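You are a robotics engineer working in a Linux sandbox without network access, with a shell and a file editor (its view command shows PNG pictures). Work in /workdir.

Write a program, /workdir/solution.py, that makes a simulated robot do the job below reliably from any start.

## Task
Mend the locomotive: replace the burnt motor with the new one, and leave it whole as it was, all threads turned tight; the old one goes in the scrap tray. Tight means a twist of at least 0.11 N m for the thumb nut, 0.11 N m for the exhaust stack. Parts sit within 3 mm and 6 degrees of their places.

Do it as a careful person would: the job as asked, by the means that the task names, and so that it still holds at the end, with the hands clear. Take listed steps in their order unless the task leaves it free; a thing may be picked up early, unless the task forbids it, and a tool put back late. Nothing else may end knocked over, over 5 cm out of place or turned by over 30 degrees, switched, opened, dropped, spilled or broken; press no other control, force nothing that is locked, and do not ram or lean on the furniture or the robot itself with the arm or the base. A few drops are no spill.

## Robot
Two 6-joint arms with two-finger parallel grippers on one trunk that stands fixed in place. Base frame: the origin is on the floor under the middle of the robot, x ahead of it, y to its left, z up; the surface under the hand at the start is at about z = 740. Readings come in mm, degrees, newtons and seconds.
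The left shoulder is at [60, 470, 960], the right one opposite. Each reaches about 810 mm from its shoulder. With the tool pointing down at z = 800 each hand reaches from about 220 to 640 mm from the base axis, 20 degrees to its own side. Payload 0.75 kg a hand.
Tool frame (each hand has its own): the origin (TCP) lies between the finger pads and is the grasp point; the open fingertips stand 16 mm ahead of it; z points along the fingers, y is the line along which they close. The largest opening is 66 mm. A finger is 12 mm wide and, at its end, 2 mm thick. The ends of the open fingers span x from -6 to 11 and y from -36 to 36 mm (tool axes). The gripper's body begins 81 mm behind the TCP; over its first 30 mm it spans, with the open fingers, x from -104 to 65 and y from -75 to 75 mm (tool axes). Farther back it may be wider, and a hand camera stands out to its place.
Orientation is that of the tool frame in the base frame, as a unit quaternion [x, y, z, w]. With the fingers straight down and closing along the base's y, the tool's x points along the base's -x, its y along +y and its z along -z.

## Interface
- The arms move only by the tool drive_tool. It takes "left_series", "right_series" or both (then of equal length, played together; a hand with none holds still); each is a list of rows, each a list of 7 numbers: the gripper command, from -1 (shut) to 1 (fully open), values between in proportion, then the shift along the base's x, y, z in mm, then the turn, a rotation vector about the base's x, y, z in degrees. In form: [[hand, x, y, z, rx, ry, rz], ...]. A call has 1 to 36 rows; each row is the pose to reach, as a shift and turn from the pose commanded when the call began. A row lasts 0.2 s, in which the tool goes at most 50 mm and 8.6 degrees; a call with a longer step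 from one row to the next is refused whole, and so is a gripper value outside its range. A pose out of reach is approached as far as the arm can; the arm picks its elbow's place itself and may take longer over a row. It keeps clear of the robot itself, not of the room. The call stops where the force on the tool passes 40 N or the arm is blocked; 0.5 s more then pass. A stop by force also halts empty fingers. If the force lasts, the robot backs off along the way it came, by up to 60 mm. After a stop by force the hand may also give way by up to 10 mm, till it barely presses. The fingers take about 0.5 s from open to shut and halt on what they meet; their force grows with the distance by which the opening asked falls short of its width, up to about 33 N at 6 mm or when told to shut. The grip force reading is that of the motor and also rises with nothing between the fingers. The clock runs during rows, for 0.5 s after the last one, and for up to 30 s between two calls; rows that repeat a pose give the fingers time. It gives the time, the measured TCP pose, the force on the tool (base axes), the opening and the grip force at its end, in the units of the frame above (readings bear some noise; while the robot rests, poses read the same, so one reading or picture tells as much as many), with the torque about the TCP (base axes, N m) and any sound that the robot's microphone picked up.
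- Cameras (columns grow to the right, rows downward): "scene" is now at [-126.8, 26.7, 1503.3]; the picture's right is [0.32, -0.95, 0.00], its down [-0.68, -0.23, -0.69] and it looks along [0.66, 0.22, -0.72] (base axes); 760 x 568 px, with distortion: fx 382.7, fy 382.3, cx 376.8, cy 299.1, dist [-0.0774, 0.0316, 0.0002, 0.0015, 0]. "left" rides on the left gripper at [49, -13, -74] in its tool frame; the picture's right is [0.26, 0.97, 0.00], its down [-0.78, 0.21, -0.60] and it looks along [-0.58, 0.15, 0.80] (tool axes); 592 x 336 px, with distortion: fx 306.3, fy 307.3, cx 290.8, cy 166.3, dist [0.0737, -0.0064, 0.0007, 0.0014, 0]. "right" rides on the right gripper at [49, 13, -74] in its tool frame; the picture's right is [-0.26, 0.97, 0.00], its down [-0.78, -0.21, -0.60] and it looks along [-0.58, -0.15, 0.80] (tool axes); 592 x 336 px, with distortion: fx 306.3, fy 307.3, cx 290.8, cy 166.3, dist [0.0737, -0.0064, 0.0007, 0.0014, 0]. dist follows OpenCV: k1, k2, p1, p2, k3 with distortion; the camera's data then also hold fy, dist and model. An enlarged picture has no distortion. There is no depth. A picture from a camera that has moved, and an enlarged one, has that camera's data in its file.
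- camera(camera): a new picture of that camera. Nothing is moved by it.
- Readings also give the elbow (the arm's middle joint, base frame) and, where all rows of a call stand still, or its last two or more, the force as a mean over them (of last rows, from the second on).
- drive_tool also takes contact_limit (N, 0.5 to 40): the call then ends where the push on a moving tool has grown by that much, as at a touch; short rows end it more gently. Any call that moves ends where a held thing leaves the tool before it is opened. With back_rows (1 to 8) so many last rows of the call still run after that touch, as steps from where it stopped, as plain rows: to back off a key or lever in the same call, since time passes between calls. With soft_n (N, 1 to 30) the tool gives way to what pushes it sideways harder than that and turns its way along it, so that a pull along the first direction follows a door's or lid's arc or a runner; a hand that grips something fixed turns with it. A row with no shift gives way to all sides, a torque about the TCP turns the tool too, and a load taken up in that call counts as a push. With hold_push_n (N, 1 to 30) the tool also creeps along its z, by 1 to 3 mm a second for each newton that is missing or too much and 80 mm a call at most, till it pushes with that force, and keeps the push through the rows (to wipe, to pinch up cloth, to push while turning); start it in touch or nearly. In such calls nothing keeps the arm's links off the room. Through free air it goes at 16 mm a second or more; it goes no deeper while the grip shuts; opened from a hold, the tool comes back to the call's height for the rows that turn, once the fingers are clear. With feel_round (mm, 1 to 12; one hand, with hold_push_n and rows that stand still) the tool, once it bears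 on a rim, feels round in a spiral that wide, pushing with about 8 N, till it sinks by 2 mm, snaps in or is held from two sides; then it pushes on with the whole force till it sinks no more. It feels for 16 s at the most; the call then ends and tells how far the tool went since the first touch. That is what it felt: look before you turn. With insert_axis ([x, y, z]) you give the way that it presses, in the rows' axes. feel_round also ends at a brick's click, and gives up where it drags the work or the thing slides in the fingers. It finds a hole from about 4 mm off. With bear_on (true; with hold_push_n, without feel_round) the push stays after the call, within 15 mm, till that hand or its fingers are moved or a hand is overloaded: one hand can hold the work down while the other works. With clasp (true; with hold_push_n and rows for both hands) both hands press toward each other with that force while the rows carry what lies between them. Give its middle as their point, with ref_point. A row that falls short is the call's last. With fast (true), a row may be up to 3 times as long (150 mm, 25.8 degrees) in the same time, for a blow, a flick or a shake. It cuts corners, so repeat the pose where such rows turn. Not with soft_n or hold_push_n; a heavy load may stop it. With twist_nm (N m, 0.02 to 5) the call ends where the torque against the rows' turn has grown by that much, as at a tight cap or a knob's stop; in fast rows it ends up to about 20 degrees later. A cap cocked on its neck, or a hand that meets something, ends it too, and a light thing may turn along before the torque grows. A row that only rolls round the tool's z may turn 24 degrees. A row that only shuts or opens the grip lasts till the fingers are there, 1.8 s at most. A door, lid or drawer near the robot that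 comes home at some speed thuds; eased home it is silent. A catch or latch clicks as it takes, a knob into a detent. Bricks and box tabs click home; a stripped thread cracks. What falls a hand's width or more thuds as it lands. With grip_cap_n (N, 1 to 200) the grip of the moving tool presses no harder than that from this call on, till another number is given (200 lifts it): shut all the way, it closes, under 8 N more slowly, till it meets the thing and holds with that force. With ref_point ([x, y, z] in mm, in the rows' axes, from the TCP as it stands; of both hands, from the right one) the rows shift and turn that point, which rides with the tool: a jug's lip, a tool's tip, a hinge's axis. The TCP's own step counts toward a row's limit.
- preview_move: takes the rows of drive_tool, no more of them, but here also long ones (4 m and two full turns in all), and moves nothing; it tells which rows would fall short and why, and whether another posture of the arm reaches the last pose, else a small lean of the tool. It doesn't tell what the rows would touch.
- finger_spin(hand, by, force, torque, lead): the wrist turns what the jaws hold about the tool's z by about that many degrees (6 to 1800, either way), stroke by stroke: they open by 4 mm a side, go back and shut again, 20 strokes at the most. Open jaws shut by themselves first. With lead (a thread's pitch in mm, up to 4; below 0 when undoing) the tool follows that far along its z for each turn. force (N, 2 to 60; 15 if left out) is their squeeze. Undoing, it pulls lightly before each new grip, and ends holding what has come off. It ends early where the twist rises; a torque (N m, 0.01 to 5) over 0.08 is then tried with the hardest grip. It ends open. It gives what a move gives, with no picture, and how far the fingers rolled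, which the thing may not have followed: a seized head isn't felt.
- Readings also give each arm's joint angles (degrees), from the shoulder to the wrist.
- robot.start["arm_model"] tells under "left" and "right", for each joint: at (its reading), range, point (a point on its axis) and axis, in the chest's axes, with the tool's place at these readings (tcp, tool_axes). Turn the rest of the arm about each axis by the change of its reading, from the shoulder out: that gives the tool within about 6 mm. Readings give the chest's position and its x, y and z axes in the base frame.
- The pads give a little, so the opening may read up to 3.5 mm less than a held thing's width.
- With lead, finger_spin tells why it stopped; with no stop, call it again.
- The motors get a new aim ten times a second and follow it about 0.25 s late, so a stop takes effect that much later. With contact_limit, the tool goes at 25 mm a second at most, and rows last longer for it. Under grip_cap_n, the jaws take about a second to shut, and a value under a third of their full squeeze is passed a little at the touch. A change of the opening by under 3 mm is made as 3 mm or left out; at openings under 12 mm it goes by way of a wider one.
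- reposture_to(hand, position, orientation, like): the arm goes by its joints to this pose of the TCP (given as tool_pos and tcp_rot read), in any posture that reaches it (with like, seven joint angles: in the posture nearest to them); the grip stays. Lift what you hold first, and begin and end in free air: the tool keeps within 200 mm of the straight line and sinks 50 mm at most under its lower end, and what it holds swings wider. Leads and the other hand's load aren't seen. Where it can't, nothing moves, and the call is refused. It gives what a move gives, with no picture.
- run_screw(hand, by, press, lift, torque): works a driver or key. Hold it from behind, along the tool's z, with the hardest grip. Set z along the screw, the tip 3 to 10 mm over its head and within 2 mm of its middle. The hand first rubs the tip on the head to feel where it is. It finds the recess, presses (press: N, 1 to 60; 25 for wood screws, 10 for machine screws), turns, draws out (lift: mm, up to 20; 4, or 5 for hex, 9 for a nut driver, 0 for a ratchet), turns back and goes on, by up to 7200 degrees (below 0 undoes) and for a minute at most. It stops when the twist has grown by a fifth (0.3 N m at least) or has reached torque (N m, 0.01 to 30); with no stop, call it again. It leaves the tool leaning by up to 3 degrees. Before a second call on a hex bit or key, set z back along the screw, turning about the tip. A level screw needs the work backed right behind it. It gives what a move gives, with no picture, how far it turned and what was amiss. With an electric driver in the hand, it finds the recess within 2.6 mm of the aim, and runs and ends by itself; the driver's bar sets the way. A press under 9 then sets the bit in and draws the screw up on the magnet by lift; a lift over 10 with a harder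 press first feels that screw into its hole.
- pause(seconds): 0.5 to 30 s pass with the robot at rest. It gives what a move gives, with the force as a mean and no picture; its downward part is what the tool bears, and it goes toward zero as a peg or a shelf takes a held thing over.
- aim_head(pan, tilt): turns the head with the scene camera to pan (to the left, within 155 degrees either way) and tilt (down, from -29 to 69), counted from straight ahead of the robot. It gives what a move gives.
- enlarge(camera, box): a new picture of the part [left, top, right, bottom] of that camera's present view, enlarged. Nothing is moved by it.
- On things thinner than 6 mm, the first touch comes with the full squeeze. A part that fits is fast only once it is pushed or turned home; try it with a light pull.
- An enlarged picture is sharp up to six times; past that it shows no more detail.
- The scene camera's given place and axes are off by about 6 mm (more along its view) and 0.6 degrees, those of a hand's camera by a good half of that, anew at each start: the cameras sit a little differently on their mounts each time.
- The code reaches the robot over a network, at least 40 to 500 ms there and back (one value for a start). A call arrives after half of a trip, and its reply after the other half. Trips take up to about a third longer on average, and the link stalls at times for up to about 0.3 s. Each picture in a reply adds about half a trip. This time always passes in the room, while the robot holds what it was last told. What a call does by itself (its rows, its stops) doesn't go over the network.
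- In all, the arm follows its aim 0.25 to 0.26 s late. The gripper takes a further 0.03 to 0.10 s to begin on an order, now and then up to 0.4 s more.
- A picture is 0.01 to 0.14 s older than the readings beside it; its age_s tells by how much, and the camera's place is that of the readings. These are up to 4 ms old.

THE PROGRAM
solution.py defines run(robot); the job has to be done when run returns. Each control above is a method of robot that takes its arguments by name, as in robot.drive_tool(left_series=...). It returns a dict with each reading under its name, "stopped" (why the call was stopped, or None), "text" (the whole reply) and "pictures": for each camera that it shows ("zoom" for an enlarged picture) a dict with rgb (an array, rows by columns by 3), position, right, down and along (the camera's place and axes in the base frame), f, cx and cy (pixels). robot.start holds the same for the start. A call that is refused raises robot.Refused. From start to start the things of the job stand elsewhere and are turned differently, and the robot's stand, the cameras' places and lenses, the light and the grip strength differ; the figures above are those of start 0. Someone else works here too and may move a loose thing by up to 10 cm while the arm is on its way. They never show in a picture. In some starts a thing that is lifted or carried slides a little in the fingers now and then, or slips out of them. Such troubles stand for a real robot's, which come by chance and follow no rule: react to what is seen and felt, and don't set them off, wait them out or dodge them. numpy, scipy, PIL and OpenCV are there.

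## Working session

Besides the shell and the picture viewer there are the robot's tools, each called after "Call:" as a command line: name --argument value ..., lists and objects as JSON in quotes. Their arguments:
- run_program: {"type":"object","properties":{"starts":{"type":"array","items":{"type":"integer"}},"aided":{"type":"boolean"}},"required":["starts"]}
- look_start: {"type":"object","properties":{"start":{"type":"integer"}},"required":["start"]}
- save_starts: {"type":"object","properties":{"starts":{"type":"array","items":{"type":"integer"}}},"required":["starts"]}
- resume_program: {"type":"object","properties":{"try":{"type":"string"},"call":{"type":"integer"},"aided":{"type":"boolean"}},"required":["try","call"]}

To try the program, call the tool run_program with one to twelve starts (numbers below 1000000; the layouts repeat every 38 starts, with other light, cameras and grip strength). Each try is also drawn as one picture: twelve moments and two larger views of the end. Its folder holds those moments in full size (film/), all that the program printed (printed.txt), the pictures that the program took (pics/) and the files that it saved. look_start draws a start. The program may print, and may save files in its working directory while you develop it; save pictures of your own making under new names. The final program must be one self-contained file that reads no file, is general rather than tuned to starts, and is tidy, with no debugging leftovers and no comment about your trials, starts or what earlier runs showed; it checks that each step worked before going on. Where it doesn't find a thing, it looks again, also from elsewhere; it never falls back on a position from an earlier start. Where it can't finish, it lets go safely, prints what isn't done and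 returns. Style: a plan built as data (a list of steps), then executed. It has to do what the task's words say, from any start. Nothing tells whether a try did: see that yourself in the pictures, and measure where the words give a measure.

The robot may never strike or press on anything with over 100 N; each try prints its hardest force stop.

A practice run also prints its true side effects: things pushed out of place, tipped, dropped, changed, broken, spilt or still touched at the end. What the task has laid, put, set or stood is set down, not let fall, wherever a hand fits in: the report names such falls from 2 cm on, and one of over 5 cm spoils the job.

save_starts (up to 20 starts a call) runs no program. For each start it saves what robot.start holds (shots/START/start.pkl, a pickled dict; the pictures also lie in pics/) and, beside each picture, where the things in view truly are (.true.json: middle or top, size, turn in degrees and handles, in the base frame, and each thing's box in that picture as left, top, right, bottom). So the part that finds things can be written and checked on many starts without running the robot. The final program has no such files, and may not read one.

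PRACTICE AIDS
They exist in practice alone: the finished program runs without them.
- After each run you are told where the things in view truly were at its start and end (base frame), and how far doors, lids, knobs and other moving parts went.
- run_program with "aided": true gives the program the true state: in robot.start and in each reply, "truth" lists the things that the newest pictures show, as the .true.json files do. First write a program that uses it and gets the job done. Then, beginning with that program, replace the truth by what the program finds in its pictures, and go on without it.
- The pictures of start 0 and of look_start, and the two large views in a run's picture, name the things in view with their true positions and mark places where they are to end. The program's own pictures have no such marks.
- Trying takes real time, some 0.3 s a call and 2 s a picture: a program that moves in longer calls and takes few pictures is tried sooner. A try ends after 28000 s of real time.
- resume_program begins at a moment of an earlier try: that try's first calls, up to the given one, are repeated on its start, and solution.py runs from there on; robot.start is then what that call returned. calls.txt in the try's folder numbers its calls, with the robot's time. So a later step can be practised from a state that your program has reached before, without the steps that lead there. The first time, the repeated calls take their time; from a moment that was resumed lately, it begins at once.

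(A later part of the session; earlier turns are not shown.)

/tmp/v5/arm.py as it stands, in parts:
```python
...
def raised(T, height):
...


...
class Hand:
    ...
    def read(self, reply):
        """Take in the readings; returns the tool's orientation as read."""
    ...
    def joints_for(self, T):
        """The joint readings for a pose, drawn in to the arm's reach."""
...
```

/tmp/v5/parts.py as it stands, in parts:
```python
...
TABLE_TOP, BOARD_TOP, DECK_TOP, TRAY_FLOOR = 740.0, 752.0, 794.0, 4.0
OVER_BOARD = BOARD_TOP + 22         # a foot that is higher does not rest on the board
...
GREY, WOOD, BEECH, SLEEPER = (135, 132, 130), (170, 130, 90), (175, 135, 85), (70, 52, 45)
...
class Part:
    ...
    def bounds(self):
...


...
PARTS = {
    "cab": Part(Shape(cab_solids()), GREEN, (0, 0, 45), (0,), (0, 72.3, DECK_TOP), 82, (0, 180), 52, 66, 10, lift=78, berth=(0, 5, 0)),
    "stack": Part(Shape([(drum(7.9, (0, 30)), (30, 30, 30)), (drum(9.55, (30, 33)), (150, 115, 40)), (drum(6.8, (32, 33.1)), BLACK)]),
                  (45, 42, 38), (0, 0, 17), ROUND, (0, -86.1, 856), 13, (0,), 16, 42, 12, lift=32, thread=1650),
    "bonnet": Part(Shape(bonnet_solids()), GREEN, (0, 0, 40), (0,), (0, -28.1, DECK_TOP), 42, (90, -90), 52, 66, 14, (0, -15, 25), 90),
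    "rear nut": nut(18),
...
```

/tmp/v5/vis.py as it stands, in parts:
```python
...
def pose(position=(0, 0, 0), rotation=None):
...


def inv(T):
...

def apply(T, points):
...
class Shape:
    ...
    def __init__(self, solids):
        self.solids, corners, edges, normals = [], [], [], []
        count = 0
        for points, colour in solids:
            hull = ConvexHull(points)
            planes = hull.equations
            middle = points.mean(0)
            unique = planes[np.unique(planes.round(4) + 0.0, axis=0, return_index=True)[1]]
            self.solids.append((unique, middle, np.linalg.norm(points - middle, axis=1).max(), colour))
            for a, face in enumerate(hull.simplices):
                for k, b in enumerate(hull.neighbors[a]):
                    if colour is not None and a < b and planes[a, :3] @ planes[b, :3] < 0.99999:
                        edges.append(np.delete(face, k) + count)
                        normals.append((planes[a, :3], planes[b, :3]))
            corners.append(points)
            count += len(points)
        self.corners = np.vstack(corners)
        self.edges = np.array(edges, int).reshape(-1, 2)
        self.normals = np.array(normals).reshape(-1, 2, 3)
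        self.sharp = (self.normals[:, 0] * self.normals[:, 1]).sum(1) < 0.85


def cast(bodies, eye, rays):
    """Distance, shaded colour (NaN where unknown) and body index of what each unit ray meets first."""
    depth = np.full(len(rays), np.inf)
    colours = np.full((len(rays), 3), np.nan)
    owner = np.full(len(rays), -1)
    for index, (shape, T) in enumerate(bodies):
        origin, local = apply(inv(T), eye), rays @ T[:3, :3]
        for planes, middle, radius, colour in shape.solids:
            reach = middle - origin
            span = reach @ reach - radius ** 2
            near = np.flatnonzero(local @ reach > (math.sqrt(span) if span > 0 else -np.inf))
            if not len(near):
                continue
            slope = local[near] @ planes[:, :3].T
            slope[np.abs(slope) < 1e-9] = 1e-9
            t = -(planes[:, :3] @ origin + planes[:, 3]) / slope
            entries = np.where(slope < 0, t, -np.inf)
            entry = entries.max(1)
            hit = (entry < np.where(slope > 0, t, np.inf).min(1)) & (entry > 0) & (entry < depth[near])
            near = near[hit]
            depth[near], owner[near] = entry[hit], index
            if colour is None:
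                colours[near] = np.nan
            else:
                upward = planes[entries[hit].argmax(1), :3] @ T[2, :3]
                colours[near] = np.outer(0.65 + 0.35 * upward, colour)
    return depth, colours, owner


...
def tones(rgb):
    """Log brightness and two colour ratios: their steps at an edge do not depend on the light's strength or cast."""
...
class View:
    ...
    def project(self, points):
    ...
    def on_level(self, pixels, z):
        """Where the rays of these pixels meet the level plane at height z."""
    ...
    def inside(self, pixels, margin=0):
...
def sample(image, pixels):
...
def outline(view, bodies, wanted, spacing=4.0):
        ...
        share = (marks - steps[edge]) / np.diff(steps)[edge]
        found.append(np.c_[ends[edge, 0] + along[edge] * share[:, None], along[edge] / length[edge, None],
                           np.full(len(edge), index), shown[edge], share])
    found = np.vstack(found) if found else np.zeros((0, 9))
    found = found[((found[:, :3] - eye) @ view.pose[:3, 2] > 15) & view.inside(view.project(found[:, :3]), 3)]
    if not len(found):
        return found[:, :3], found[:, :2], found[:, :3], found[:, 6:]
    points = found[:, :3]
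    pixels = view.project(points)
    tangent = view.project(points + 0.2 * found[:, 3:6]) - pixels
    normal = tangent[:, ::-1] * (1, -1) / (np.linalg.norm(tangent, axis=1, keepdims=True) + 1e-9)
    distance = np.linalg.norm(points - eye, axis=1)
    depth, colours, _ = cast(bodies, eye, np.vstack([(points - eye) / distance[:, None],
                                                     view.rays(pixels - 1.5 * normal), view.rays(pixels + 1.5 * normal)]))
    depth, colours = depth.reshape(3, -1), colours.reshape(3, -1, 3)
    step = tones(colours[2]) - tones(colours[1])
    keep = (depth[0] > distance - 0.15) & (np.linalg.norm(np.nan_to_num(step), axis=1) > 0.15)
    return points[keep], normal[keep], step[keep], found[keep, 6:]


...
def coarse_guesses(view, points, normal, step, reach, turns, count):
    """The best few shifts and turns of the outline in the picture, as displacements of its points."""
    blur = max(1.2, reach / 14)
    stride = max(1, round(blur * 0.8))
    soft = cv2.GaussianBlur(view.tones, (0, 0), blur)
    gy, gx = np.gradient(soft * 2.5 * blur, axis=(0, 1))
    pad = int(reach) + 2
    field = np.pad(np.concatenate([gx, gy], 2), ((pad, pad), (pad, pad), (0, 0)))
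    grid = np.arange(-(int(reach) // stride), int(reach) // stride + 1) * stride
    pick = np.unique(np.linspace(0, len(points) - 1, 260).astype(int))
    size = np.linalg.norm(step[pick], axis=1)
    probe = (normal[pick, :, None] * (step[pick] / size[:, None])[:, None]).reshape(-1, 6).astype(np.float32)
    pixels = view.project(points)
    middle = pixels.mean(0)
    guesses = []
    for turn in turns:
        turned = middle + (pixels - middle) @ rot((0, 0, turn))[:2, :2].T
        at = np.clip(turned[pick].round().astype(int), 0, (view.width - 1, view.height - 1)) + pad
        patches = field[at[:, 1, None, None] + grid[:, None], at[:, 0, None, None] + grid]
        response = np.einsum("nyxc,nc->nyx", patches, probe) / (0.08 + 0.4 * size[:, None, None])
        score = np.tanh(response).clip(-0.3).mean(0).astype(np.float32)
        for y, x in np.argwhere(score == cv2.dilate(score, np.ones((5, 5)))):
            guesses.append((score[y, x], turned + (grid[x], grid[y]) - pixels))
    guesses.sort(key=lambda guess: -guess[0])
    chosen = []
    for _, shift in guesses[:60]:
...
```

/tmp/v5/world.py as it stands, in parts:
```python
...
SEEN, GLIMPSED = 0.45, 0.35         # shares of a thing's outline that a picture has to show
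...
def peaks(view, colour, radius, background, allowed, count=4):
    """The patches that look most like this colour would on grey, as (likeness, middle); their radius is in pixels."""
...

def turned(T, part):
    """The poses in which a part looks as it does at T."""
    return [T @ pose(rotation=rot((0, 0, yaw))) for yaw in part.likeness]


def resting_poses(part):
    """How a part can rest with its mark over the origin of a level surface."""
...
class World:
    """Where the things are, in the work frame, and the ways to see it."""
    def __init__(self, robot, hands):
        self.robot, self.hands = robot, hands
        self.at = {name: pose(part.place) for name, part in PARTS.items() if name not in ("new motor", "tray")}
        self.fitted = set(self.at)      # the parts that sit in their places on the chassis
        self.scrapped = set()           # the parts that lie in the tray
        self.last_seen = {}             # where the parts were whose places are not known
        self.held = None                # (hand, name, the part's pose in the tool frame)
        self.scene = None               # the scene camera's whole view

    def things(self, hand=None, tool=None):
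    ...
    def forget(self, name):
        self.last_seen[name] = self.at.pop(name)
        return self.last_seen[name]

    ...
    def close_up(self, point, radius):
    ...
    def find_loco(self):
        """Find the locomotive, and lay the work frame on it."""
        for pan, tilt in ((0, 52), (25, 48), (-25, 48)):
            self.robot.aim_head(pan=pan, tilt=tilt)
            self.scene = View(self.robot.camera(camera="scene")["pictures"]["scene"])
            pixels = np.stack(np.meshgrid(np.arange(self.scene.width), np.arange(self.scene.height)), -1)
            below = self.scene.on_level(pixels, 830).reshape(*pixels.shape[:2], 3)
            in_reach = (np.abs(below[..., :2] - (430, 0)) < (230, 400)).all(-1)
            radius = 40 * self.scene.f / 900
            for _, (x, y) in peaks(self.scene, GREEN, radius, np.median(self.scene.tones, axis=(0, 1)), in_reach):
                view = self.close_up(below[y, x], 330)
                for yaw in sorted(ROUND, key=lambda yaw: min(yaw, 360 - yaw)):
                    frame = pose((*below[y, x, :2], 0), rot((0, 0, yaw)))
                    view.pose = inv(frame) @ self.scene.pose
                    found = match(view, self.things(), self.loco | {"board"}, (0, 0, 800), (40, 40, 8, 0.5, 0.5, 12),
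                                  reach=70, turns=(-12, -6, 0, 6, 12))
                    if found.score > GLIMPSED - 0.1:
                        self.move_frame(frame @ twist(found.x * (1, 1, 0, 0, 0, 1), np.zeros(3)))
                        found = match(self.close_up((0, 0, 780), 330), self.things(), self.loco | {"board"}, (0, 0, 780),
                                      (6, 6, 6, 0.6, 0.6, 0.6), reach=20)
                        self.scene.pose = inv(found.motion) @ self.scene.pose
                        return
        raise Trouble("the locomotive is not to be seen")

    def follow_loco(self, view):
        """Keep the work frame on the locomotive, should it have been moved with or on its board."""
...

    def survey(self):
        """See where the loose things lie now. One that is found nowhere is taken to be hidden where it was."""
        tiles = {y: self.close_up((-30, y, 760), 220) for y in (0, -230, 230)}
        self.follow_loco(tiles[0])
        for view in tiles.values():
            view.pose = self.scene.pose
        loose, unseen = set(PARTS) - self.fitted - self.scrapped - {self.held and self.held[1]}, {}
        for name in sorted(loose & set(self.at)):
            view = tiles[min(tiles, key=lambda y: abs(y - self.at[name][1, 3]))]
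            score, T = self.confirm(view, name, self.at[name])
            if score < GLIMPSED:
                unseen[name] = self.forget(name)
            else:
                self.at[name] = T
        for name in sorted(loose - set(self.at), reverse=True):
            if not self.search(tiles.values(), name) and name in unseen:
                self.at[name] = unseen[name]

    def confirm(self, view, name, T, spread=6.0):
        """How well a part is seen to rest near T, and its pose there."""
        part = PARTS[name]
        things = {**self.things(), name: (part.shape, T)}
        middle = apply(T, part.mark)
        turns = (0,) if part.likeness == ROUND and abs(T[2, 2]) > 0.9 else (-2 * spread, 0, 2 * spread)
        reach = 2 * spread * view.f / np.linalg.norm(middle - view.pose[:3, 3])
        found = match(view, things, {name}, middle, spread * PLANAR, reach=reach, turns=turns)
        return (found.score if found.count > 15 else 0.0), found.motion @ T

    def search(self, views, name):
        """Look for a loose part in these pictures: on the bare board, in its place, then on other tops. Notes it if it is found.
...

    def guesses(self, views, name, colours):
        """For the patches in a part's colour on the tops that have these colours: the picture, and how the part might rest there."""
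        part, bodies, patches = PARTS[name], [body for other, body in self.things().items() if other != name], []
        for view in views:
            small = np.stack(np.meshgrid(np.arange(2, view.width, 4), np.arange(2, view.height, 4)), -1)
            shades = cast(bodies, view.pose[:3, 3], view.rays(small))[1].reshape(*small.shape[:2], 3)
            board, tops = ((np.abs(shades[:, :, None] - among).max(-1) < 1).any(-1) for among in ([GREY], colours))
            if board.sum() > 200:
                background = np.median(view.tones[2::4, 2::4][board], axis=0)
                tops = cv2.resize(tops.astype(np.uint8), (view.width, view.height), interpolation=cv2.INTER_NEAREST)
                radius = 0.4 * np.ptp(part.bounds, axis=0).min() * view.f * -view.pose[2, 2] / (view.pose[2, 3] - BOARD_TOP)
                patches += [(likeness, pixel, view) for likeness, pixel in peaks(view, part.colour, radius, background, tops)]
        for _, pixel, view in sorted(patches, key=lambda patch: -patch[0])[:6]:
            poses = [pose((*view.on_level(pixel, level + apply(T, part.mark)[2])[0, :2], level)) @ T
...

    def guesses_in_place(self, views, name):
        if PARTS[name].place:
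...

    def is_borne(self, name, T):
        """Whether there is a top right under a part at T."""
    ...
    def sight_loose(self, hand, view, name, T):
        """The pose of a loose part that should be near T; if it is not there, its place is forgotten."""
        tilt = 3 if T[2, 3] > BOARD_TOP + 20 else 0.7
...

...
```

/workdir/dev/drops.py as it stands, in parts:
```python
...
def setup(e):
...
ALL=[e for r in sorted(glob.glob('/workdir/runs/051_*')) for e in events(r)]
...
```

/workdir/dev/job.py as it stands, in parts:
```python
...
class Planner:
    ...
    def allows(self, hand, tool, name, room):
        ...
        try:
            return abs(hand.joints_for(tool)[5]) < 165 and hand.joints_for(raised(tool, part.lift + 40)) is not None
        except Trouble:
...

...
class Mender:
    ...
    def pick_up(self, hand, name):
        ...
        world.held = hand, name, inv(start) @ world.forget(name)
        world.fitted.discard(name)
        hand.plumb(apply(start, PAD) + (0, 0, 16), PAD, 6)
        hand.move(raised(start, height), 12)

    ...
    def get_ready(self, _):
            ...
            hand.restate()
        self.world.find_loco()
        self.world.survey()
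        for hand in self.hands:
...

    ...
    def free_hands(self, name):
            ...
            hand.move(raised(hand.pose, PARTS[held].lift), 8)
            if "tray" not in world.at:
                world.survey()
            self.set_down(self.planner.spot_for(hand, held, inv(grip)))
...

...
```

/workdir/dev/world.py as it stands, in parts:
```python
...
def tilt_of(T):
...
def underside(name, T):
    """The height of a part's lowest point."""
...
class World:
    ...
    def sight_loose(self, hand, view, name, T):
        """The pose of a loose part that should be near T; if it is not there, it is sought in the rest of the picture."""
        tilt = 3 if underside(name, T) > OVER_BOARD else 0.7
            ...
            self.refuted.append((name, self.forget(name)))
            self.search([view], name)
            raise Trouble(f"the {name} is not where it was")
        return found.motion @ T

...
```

```bash
cd /workdir/dev; python - <<'E'
def sub(f,a,b):
    s=open(f).read(); assert s.count(a)==1,(f,a,s.count(a))
    open(f,'w').write(s.replace(a,b))
def between(f,a,b,new):
    s=open(f).read(); i=s.index(a); j=s.index(b,i); open(f,'w').write(s[:i]+new+s[j:])
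f='vis.py'
sub(f,'''        self.solids, corners, edges, normals = [], [], [], []
''','''        self.solids, corners, edges, normals = [], [], [], []
        self.middles = np.array([points.mean(0) for points, _ in solids])
        self.radii = np.array([np.linalg.norm(points - points.mean(0), axis=1).max() for points, _ in solids])
''')
sub(f,'''            middle = points.mean(0)
            unique = planes[np.unique(planes.round(4) + 0.0, axis=0, return_index=True)[1]]
            self.solids.append((unique, middle, np.linalg.norm(points - middle, axis=1).max(), colour))
''','''            self.solids.append((planes[np.unique(planes.round(4) + 0.0, axis=0, return_index=True)[1]], colour))
''')
between(f,'        for planes, middle, radius, colour in shape.solids:','            slope = local[near]','''        reach = shape.middles - origin
        span = (reach ** 2).sum(1) - shape.radii ** 2
        passing = reach @ local.T > np.where(span > 0, np.sqrt(np.abs(span)), -np.inf)[:, None]
        for k in np.flatnonzero(passing.any(1)):
            (planes, colour), near = shape.solids[k], np.flatnonzero(passing[k])
''')
sub(f,'''    soft = cv2.GaussianBlur(view.tones, (0, 0), blur)
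    gy, gx = np.gradient(soft * 2.5 * blur, axis=(0, 1))
    pad = int(reach) + 2
    field = np.pad(np.concatenate([gx, gy], 2), ((pad, pad), (pad, pad), (0, 0)))
''','''    pixels = view.project(points)
    middle = pixels.mean(0)
    span = np.linalg.norm(pixels - middle, axis=1).max() + reach + 3 * blur
    low, high = (np.clip(middle + side * span, 0, (view.width, view.height)).astype(int) for side in (-1, 1))
    soft = cv2.GaussianBlur(view.tones[low[1]:high[1], low[0]:high[0]], (0, 0), blur)
    gy, gx = np.gradient(soft * 2.5 * blur, axis=(0, 1))
    pad = int(reach) + 2
    field = np.pad(np.concatenate([gx, gy], 2), ((pad, pad), (pad, pad), (0, 0)))
''')
sub(f,'''    pixels = view.project(points)
    middle = pixels.mean(0)
    guesses = []
''','''    guesses = []
''')
sub(f,"np.clip(turned[pick].round().astype(int), 0, (view.width - 1, view.height - 1)) + pad","np.clip(turned[pick].round().astype(int), low, high - 1) - low + pad")
f='world.py'
sub(f,'''def turned(T, part):''','''def difference(view, earlier):
    """How much each pixel of a close-up differs from an earlier close-up of the same camera."""
    before = cv2.warpPerspective(earlier.tones, view.K @ np.linalg.inv(earlier.K), (view.width, view.height), borderMode=cv2.BORDER_REPLICATE)
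    return np.linalg.norm(cv2.GaussianBlur(view.tones - before, (0, 0), 2), axis=2)


def turned(T, part):''')
sub(f,'''        self.last_seen = {}             # where the parts were whose places are not known
''','''        self.last_seen = {}             # where the parts were whose places are not known ...
        self.last_tiles = {}            # ... and how the board looked then
''')
sub(f,'''        self.scene = None               # the scene camera's whole view
''','''        self.scene = None               # the scene camera's whole view ...
        self.tiles = []                 # ... and its latest close-ups of the board
''')
sub(f,'''        self.last_seen[name] = self.at.pop(name)
''','''        self.last_seen[name], self.last_tiles[name] = self.at.pop(name), self.tiles
''')
sub(f,'''            self.robot.aim_head(pan=pan, tilt=tilt)
''','''            self.robot.aim_head(pan=pan, tilt=tilt)
            self.tiles, self.last_tiles = [], {}
''')
between(f,'    def survey(self','    def confirm(self','''    def survey(self, wanted=()):
        """See where the loose things lie now, and look for the wanted ones. One that is found nowhere is taken to be hidden where it was."""
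        tiles = {y: self.close_up((-30, y, 760), 220) for y in (0, -230, 230)}
        self.follow_loco(tiles[0])
        for view in tiles.values():
            view.pose = self.scene.pose
        unseen = {}
        for name in sorted(self.loose & set(self.at)):
            view = tiles[min(tiles, key=lambda y: abs(y - self.at[name][1, 3]))]
            score, T = self.confirm(view, name, self.at[name])
            if score < GLIMPSED:
                unseen[name] = self.forget(name)
            else:
                self.at[name] = T
        self.tiles = list(tiles.values())
        for name in sorted({*wanted, *unseen} & self.loose - set(self.at), reverse=True):
            if not self.search(self.tiles, name) and name in unseen:
                self.at[name] = unseen[name]

''')
between(f,'    def guesses(self','    def guesses_in_place','''    def suspect(self, name, bodies, points):
        """Whether a lost part may be at these points: it was near, or the scene camera does not show them as it did."""
        if not self.last_tiles.get(name):
            return np.ones(points.shape[:-1], bool)
        rays = points - self.scene.pose[:3, 3]
        distance = np.linalg.norm(rays, axis=-1)
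        depth = cast(bodies, self.scene.pose[:3, 3], (rays / distance[..., None]).reshape(-1, 3))[0].reshape(distance.shape)
        same = np.zeros(distance.shape, bool)
        for tile, earlier in zip(self.tiles, self.last_tiles[name]):
            pixels = tile.project(points)
            same |= tile.inside(pixels) & (sample(difference(tile, earlier), pixels) < 0.1)
        near = np.linalg.norm((points - apply(self.last_seen[name], PARTS[name].mark))[..., :2], axis=-1) < 40
        return ~same | (depth < distance - 5) | (near & (underside(name, self.last_seen[name]) < OVER_BOARD))

    def guesses(self, views, name, colours):
        """For the patches in a part's colour on the tops that have these colours: the picture, and how the part might rest there."""
        part, bodies, patches = PARTS[name], [body for other, body in self.things().items() if other != name], []
        for view in views:
            small = np.stack(np.meshgrid(np.arange(2, view.width, 4), np.arange(2, view.height, 4)), -1)
            eye, rays = view.pose[:3, 3], view.rays(small)
            depth, shades, _ = cast(bodies, eye, rays)
            board, tops = ((np.abs(shades[:, None] - among).max(-1) < 1).any(-1).reshape(small.shape[:2]) for among in ([GREY], colours))
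            if board.sum() > 200:
                background = np.median(view.tones[2::4, 2::4][board], axis=0)
                tops &= self.suspect(name, bodies, (eye + rays * (np.minimum(depth, 3000)[:, None] - 10)).reshape(*board.shape, 3))
                tops = cv2.resize(tops.astype(np.uint8), (view.width, view.height), interpolation=cv2.INTER_NEAREST)
                radius = 0.4 * np.ptp(part.bounds, axis=0).min() * view.f * -view.pose[2, 2] / (view.pose[2, 3] - BOARD_TOP)
                patches += [(likeness, pixel, view) for likeness, pixel in peaks(view, part.colour, radius, background, tops)]
        for _, pixel, view in sorted(patches, key=lambda patch: -patch[0])[:4]:
            poses = [pose((*view.on_level(pixel, level + apply(T, part.mark)[2])[0, :2], level)) @ T
                     for level in TOP_LEVELS for T in resting_poses(part)]
            yield view, [T for T in poses if self.is_borne(name, T)]

''')
sub(f,'''            self.search([view], name)
''','')
sub(f,'if it is not there, it is sought in the rest of the picture.','if it is not there, its place is forgotten.')
f='job.py'
sub(f,'''        self.world.find_loco()
        self.world.survey()''','''        self.world.find_loco()
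        self.world.survey(PARTS)''')
sub(f,'''        world.fitted.discard(name)
        world.survey()
''','''        world.fitted.discard(name)
        world.survey(PARTS)
''')
sub(f,'''            if "tray" not in world.at:
                world.survey()''','''            if "tray" not in world.at:
                world.survey(["tray"])''')
sub(f,'''return abs(hand.joints_for(tool)[5]) < 165 and hand.joints_for(raised(tool, part.lift + 40)) is not None''','''rolls = [abs(hand.joints_for(raised(tool, height))[5]) for height in (0, part.lift + 40)]
            return max(rolls) < 165 - 0.5 * (180 - tilt_of(tool))''')
E
cat > t_search.py <<'E'
from drops import *
import world as W
LOG=[]; _c=World.confirm
def confirm(w,view,name,T,spread=6.0):
    s,T2=_c(w,view,name,T,spread)
    if spread==8: LOG.append((s,T2,name))
    return s,T2
World.confirm=confirm
for k in (map(int,sys.argv[1:]) if sys.argv[1:] else range(len(ALL))):
    e=ALL[k]; M,B,A=setup(e); w=M.world; name=e['name']; w.tiles=B
    if name in w.at: w.forget(name)
    w.last_tiles[name]=B; w.tiles=A; w.refuted=[]; LOG.clear(); t=time.time(); ok=w.search(A,name); c=lambda T: np.round(apply(T,PARTS[name].bounds.mean(0))).astype(int)
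    top={}
    for s,T,_ in sorted(LOG,key=lambda l:-l[0]): top.setdefault((round(tilt_of(T)/10),*np.round(c(T)/30)),(s,T))
    print(k,name,'n%d %.0fs'%(len(LOG),time.time()-t),'->',ok and '%s t%d'%(c(w.at[name]),tilt_of(w.at[name])),'| true',e['true'].split('[')[1],'|',' '.join('%.2f%st%d'%(s,c(T),tilt_of(T)) for s,T in list(top.values())[:3]),flush=True)
E
export OMP_NUM_THREADS=1; (timeout 560 python t_search.py $(seq 0 29) > /tmp/a.txt 2>&1 & timeout 560 python t_search.py $(seq 30 58) > /tmp/b.txt 2>&1; wait); cat /tmp/a.txt /tmp/b.txt | sed 's/  */ /g; s/\[ /[/g'
```

```text
0 cab n1 2s -> [0 68 846] t0 | true 0. 68. 846.] y-90 t0 | 0.56[0 68 846]t0
1 stack n30 4s -> [-6 -67 865] t86 | true -6. -67. 865.] y26 t86 | 0.52[-6 -67 865]t86 0.15[-21 -76 873]t179 0.11[-5 -78 873]t0
2 bonnet n49 13s -> [-140 -48 783] t0 | true -141. -31. 783.] y-90 t0 | 0.45[-140 -62 783]t0 0.32[-140 13 783]t0 0.17[-140 19 783]t0
3 rear nut n1 3s -> False | true -103. 0. 758.] y-61 t0 | 0.09[-15 18 840]t0
4 front nut n1 1s -> [-8 -40 840] t0 | true -8. -41. 842.] y-128 t35 | 0.47[-8 -40 840]t0
5 burnt motor n14 3s -> [-82 -120 764] t89 | true -81. -121. 764.] y-38 t90 | 0.63[-82 -120 764]t89 0.18[-102 -118 774]t0 0.15[-88 -131 775]t179
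6 cab n110 41s -> False | true -69. 265. 804.] y62 t177 | 0.13[30 46 793]t88 0.13[38 29 793]t89 0.12[-40 259 793]t88
7 stack n1 1s -> [-23 -89 873] t0 | true -23. -88. 872.] y51 t0 | 0.73[-23 -89 873]t0
8 rear nut n27 5s -> [-34 14 800] t0 | true -34. 14. 800.] y134 t0 | 0.60[-34 14 800]t0 0.52[-34 14 802]t42 0.43[-33 14 804]t89
9 front nut n78 10s -> [-13 -85 804] t89 | true -13. -84. 803.] y72 t90 | 0.56[-13 -85 804]t89 0.43[-13 -84 802]t41 0.40[-10 -84 800]t179
10 ballast n24 5s -> [-106 -56 757] t0 | true -106. -57. 757.] y-97 t0 | 0.59[-106 -56 757]t0 0.50[-104 -40 757]t0 0.15[-80 -73 757]t0
11 burnt motor n15 3s -> [62 -40 764] t89 | true 24. -38. 806.] y-135 t90 | 0.70[62 -40 764]t89 0.33[73 -51 764]t89 0.25[49 -50 774]t0
12 rear nut n27 4s -> [4 88 809] t0 | true 4. 87. 809.] y160 t0 | 0.62[4 88 809]t0 0.56[4 87 812]t41 0.43[7 89 809]t179
13 front nut n1 2s -> [-12 -41 840] t0 | true -11. -41. 840.] y169 t0 | 0.69[-12 -41 840]t0
14 ballast n49 10s -> False | true 71. 55. 767.] y-95 t90 | 0.32[96 38 757]t0 0.30[98 58 757]t0 0.23[70 37 757]t0
15 burnt motor n15 4s -> [-7 -61 806] t90 | true -8. -62. 806.] y-92 t90 | 0.56[-7 -61 806]t90 0.30[-23 -61 806]t89 0.26[-17 -61 816]t179
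16 new motor n14 3s -> [-14 147 764] t90 | true -14. 146. 764.] y-91 t90 | 0.60[-14 147 764]t90 0.23[-16 140 764]t90 0.21[-50 138 775]t0
17 cab n1 1s -> [0 68 846] t0 | true 0. 68. 846.] y-90 t0 | 0.58[0 68 846]t0
18 stack n14 4s -> [33 -169 761] t86 | true 35. -169. 761.] y-48 t86 | 0.79[33 -169 761]t86 0.16[32 -159 761]t87 0.13[50 -169 761]t86
19 rear nut n26 1s -> [-96 90 758] t0 | true -95. 90. 758.] y68 t0 | 0.67[-96 90 758]t0 0.57[-97 91 760]t42 0.46[-98 88 762]t90
20 front nut n1 1s -> False | true -94. -14. 758.] y-34 t180 | 0.08[-15 -47 840]t0
21 ballast n12 1s -> [-135 116 757] t0 | true -134. 116. 757.] y-90 t0 | 0.60[-135 116 757]t0 0.17[-154 89 757]t0 0.11[-144 116 757]t0
22 burnt motor n57 3s -> [0 -14 801] t0 | true 1. -14. 801.] y-93 t0 | 0.72[0 -14 801]t0 0.23[14 -280 764]t89 0.22[18 -271 764]t89
23 new motor n1 2s -> False | true -106. 5. 774.] y115 t180 | 0.15[-1 -14 801]t0
24 cab n146 54s -> False | true -41. 156. 804.] y-90 t0 | 0.14[-70 158 793]t89 0.14[33 44 793]t88 0.13[-103 140 793]t89
25 stack n14 3s -> [-54 -121 761] t86 | true -54. -120. 761.] y81 t86 | 0.74[-54 -121 761]t86 0.32[-43 -121 761]t86 0.19[-51 -120 769]t179
26 bonnet n25 7s -> False | true -133. 439. 773.] y105 t91 | 0.16[-6 -28 825]t0 0.14[-102 404 771]t0 0.12[-151 346 783]t0
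27 rear nut n54 6s -> [33 -47 802] t42 | true -36. 133. 761.] y-131 t90 | 0.77[33 -47 802]t42 0.55[4 -47 840]t179 0.46[31 -50 804]t90
28 front nut n1 3s -> False | true -48. 166. 862.] y135 t3 | 0.10[-16 -48 840]t0
29 ballast n1 1s -> [1 -14 829] t0 | true 1. -15. 829.] y-90 t0 | 0.63[1 -14 829]t0
30 cab n1 1s -> [0 67 846] t0 | true 0. 67. 846.] y-90 t0 | 0.68[0 67 846]t0
31 stack n14 3s -> [-117 -88 761] t86 | true -116. -88. 761.] y88 t86 | 0.81[-117 -88 761]t86 0.11[-119 -82 769]t0 0.11[-120 -84 769]t179
32 bonnet n37 12s -> False | true -147. -28. 790.] y-89 t19 | 0.15[-149 -67 783]t0 0.12[-7 -23 825]t0 0.10[-149 -76 783]t0
33 rear nut n183 16s -> [-69 -1 762] t89 | true -1. -47. 840.] y-90 t0 | 0.49[-69 -1 762]t89 0.36[-70 -6 760]t42 0.28[-70 -4 758]t0
34 front nut n53 8s -> [-10 -87 802] t42 | true -12. -87. 804.] y119 t90 | 0.49[-10 -87 802]t42 0.48[-12 -87 804]t90 0.40[-4 -87 800]t179
35 ballast n49 9s -> False | true -85. -37. 757.] y-78 t0 | 0.30[-86 -37 757]t0 0.24[22 -14 829]t0 0.13[-72 -21 757]t0
36 burnt motor n99 15s -> False | true 4. -5. 810.] y-103 t25 | 0.30[8 77 815]t90 0.28[-203 297 752]t90 0.21[-23 110 815]t89
37 cab n1 2s -> [-1 68 846] t0 | true -1. 67. 846.] y-90 t0 | 0.62[-1 68 846]t0
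38 stack n14 3s -> [-56 -86 769] t0 | true -56. -86. 768.] y27 t0 | 0.68[-56 -86 769]t0 0.28[-51 -87 761]t86 0.22[-58 -85 769]t179
39 rear nut n26 4s -> [-105 -167 758] t0 | true 0. -46. 840.] y-90 t0 | 0.68[-105 -167 758]t0 0.58[-105 -166 760]t42 0.46[-103 -168 758]t179
40 front nut n26 3s -> [-24 -192 762] t89 | true -23. -193. 761.] y-148 t90 | 0.60[-24 -192 762]t89 0.51[-22 -193 760]t41 0.38[-22 -196 760]t41
41 ballast n12 3s -> [-95 -96 757] t0 | true -94. -96. 757.] y-77 t180 | 0.54[-95 -96 757]t0 0.26[-61 -115 757]t0 0.11[-70 -104 757]t0
42 burnt motor n95 13s -> [45 -228 764] t90 | true 38. -224. 772.] y-31 t114 | 0.48[45 -228 764]t90 0.47[8 -5 806]t90 0.41[44 -213 764]t89
43 cab n182 52s -> False | true -65. 178. 804.] y-90 t0 | 0.21[-117 211 793]t89 0.20[31 23 793]t89 0.16[-115 206 804]t0
44 stack n14 2s -> [-98 -90 769] t0 | true -98. -90. 768.] y-2 t0 | 0.78[-98 -90 769]t0 0.30[-95 -92 761]t86 0.28[-100 -90 769]t179
45 rear nut n221 14s -> False | true 0. -47. 840.] y-90 t0 | 0.77[-3 -12 840]t0 0.73[-3 -13 842]t41 0.70[-3 -14 844]t90
46 front nut n26 3s -> [-101 -24 758] t0 | true -101. -25. 758.] y77 t0 | 0.64[-101 -24 758]t0 0.51[-102 -25 760]t42 0.44[-105 -22 760]t41
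47 ballast n145 22s -> [56 -63 757] t0 | true -3. -15. 843.] y-85 t16 | 0.40[56 -63 757]t0 0.36[6 -16 829]t0 0.32[69 7 757]t0
48 stack n14 2s -> [-96 -190 761] t86 | true -96. -189. 761.] y137 t86 | 0.68[-96 -190 761]t86 0.16[-100 -199 769]t0 0.16[-102 -176 769]t179
49 bonnet n1 1s -> [0 -28 825] t0 | true 0. -28. 825.] y-90 t0 | 0.66[0 -28 825]t0
50 rear nut n79 6s -> [-9 -1 844] t90 | true -1. -46. 840.] y-90 t0 | 0.62[-9 -1 844]t90 0.39[-9 -3 842]t41 0.30[-6 -4 840]t179
51 front nut n26 3s -> [-44 -176 758] t0 | true -43. -176. 758.] y112 t180 | 0.63[-44 -176 760]t42 0.59[-44 -176 758]t0 0.59[-45 -176 760]t42
52 ballast n49 9s -> False | true -17. -195. 757.] y-99 t0 | 0.60[-17 -195 757]t0 0.33[-15 -182 757]t0 0.17[-14 -26 829]t0
53 burnt motor n57 10s -> [168 -155 752] t89 | true 167. -155. 752.] y179 t90 | 0.49[168 -155 752]t89 0.38[167 -170 752]t90 0.23[-18 -12 801]t0
54 cab n36 14s -> [24 -165 793] t88 | true 24. -165. 792.] y-68 t89 | 0.73[24 -165 793]t88 0.69[21 -157 793]t88 0.19[12 -170 793]t88
55 bonnet n25 8s -> [-73 -308 783] t0 | true -76. -263. 783.] y-87 t0 | 0.36[-73 -308 783]t0 0.34[-74 -217 783]t0 0.13[-12 -41 825]t0
56 rear nut n75 7s -> [34 -13 802] t41 | true 0. -47. 840.] y-90 t0 | 0.67[34 -13 802]t41 0.63[1 -6 840]t0 0.63[1 -6 842]t42
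57 ballast n12 3s -> [-111 168 757] t0 | true -112. 167. 757.] y-89 t0 | 0.62[-111 168 757]t0 0.17[-131 141 757]t0
58 rear nut n26 3s -> [-119 114 758] t0 | true 0. -46. 840.] y116 t0 | 0.59[-119 114 760]t42 0.59[-119 114 758]t0 0.51[-117 114 758]t179
```

```bash
cd /workdir && ls && ls dev && wc -l dev/vis.py dev/parts.py dev/arm.py dev/world.py dev/job.py && cat dev/build.py
```

```text
dev
pics
runs
shots
solution.py
start0
__pycache__
arm.py
arm_old.py
arm_v1.py
arm_v2.py
arm_v3.py
arm_v4.py
arm_v5.py
ba.py
build.py
crop.py
dbg.py
drops.py
ex.py
fing_ba.py
harness.py
in_ba.py
job.py
job_v1.py
job_v2.py
job_v3.py
job_v4.py
job_v5.py
kin.py
lib0.py
loco_ba.py
model.py
model2.py
mont.py
off.py
par.pkl
par2.pkl
parts.py
parts_v4.py
parts_v5.py
resid.py
shots.py
sol_harness.py
t_find.py
t_plan.py
t_search.py
t_stud.py
t_tumble.py
trace.py
trace2.py
vis.py
vis_v5.py
world.py
world_v1.py
world_v2.py
world_v3.py
world_v4.py
world_v5.py
  313 dev/vis.py
  145 dev/parts.py
  314 dev/arm.py
  365 dev/world.py
  612 dev/job.py
 1749 total
"""concatenate the modules into one file"""
import re,sys
HEAD='''"""Mend the locomotive: take it apart, scrap the burnt motor, fit the new one and put all back with the threads tight.

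Things are found by fitting the edges of simple solid models to the cameras' pictures. The same fits correct the arms'
readings, and a model of the joints' friction lets the soft arms be steered to a fraction of a millimetre.
PLAN, at the end, lists the steps. Units are mm, degrees, N and N m.
"""
import copy
import functools
import itertools
import math
from dataclasses import dataclass

import cv2
import numpy as np
from scipy.spatial import ConvexHull
from scipy.spatial.transform import Rotation
'''
out=HEAD
for m in ('vis','parts','arm','world','job'):
    s=open('/workdir/dev/%s.py'%m).read()
    out+='\n\n'+s[s.index('# ------'):].rstrip()+'\n'
open(sys.argv[1] if len(sys.argv)>1 else '/workdir/solution.py','w').write(out)
```

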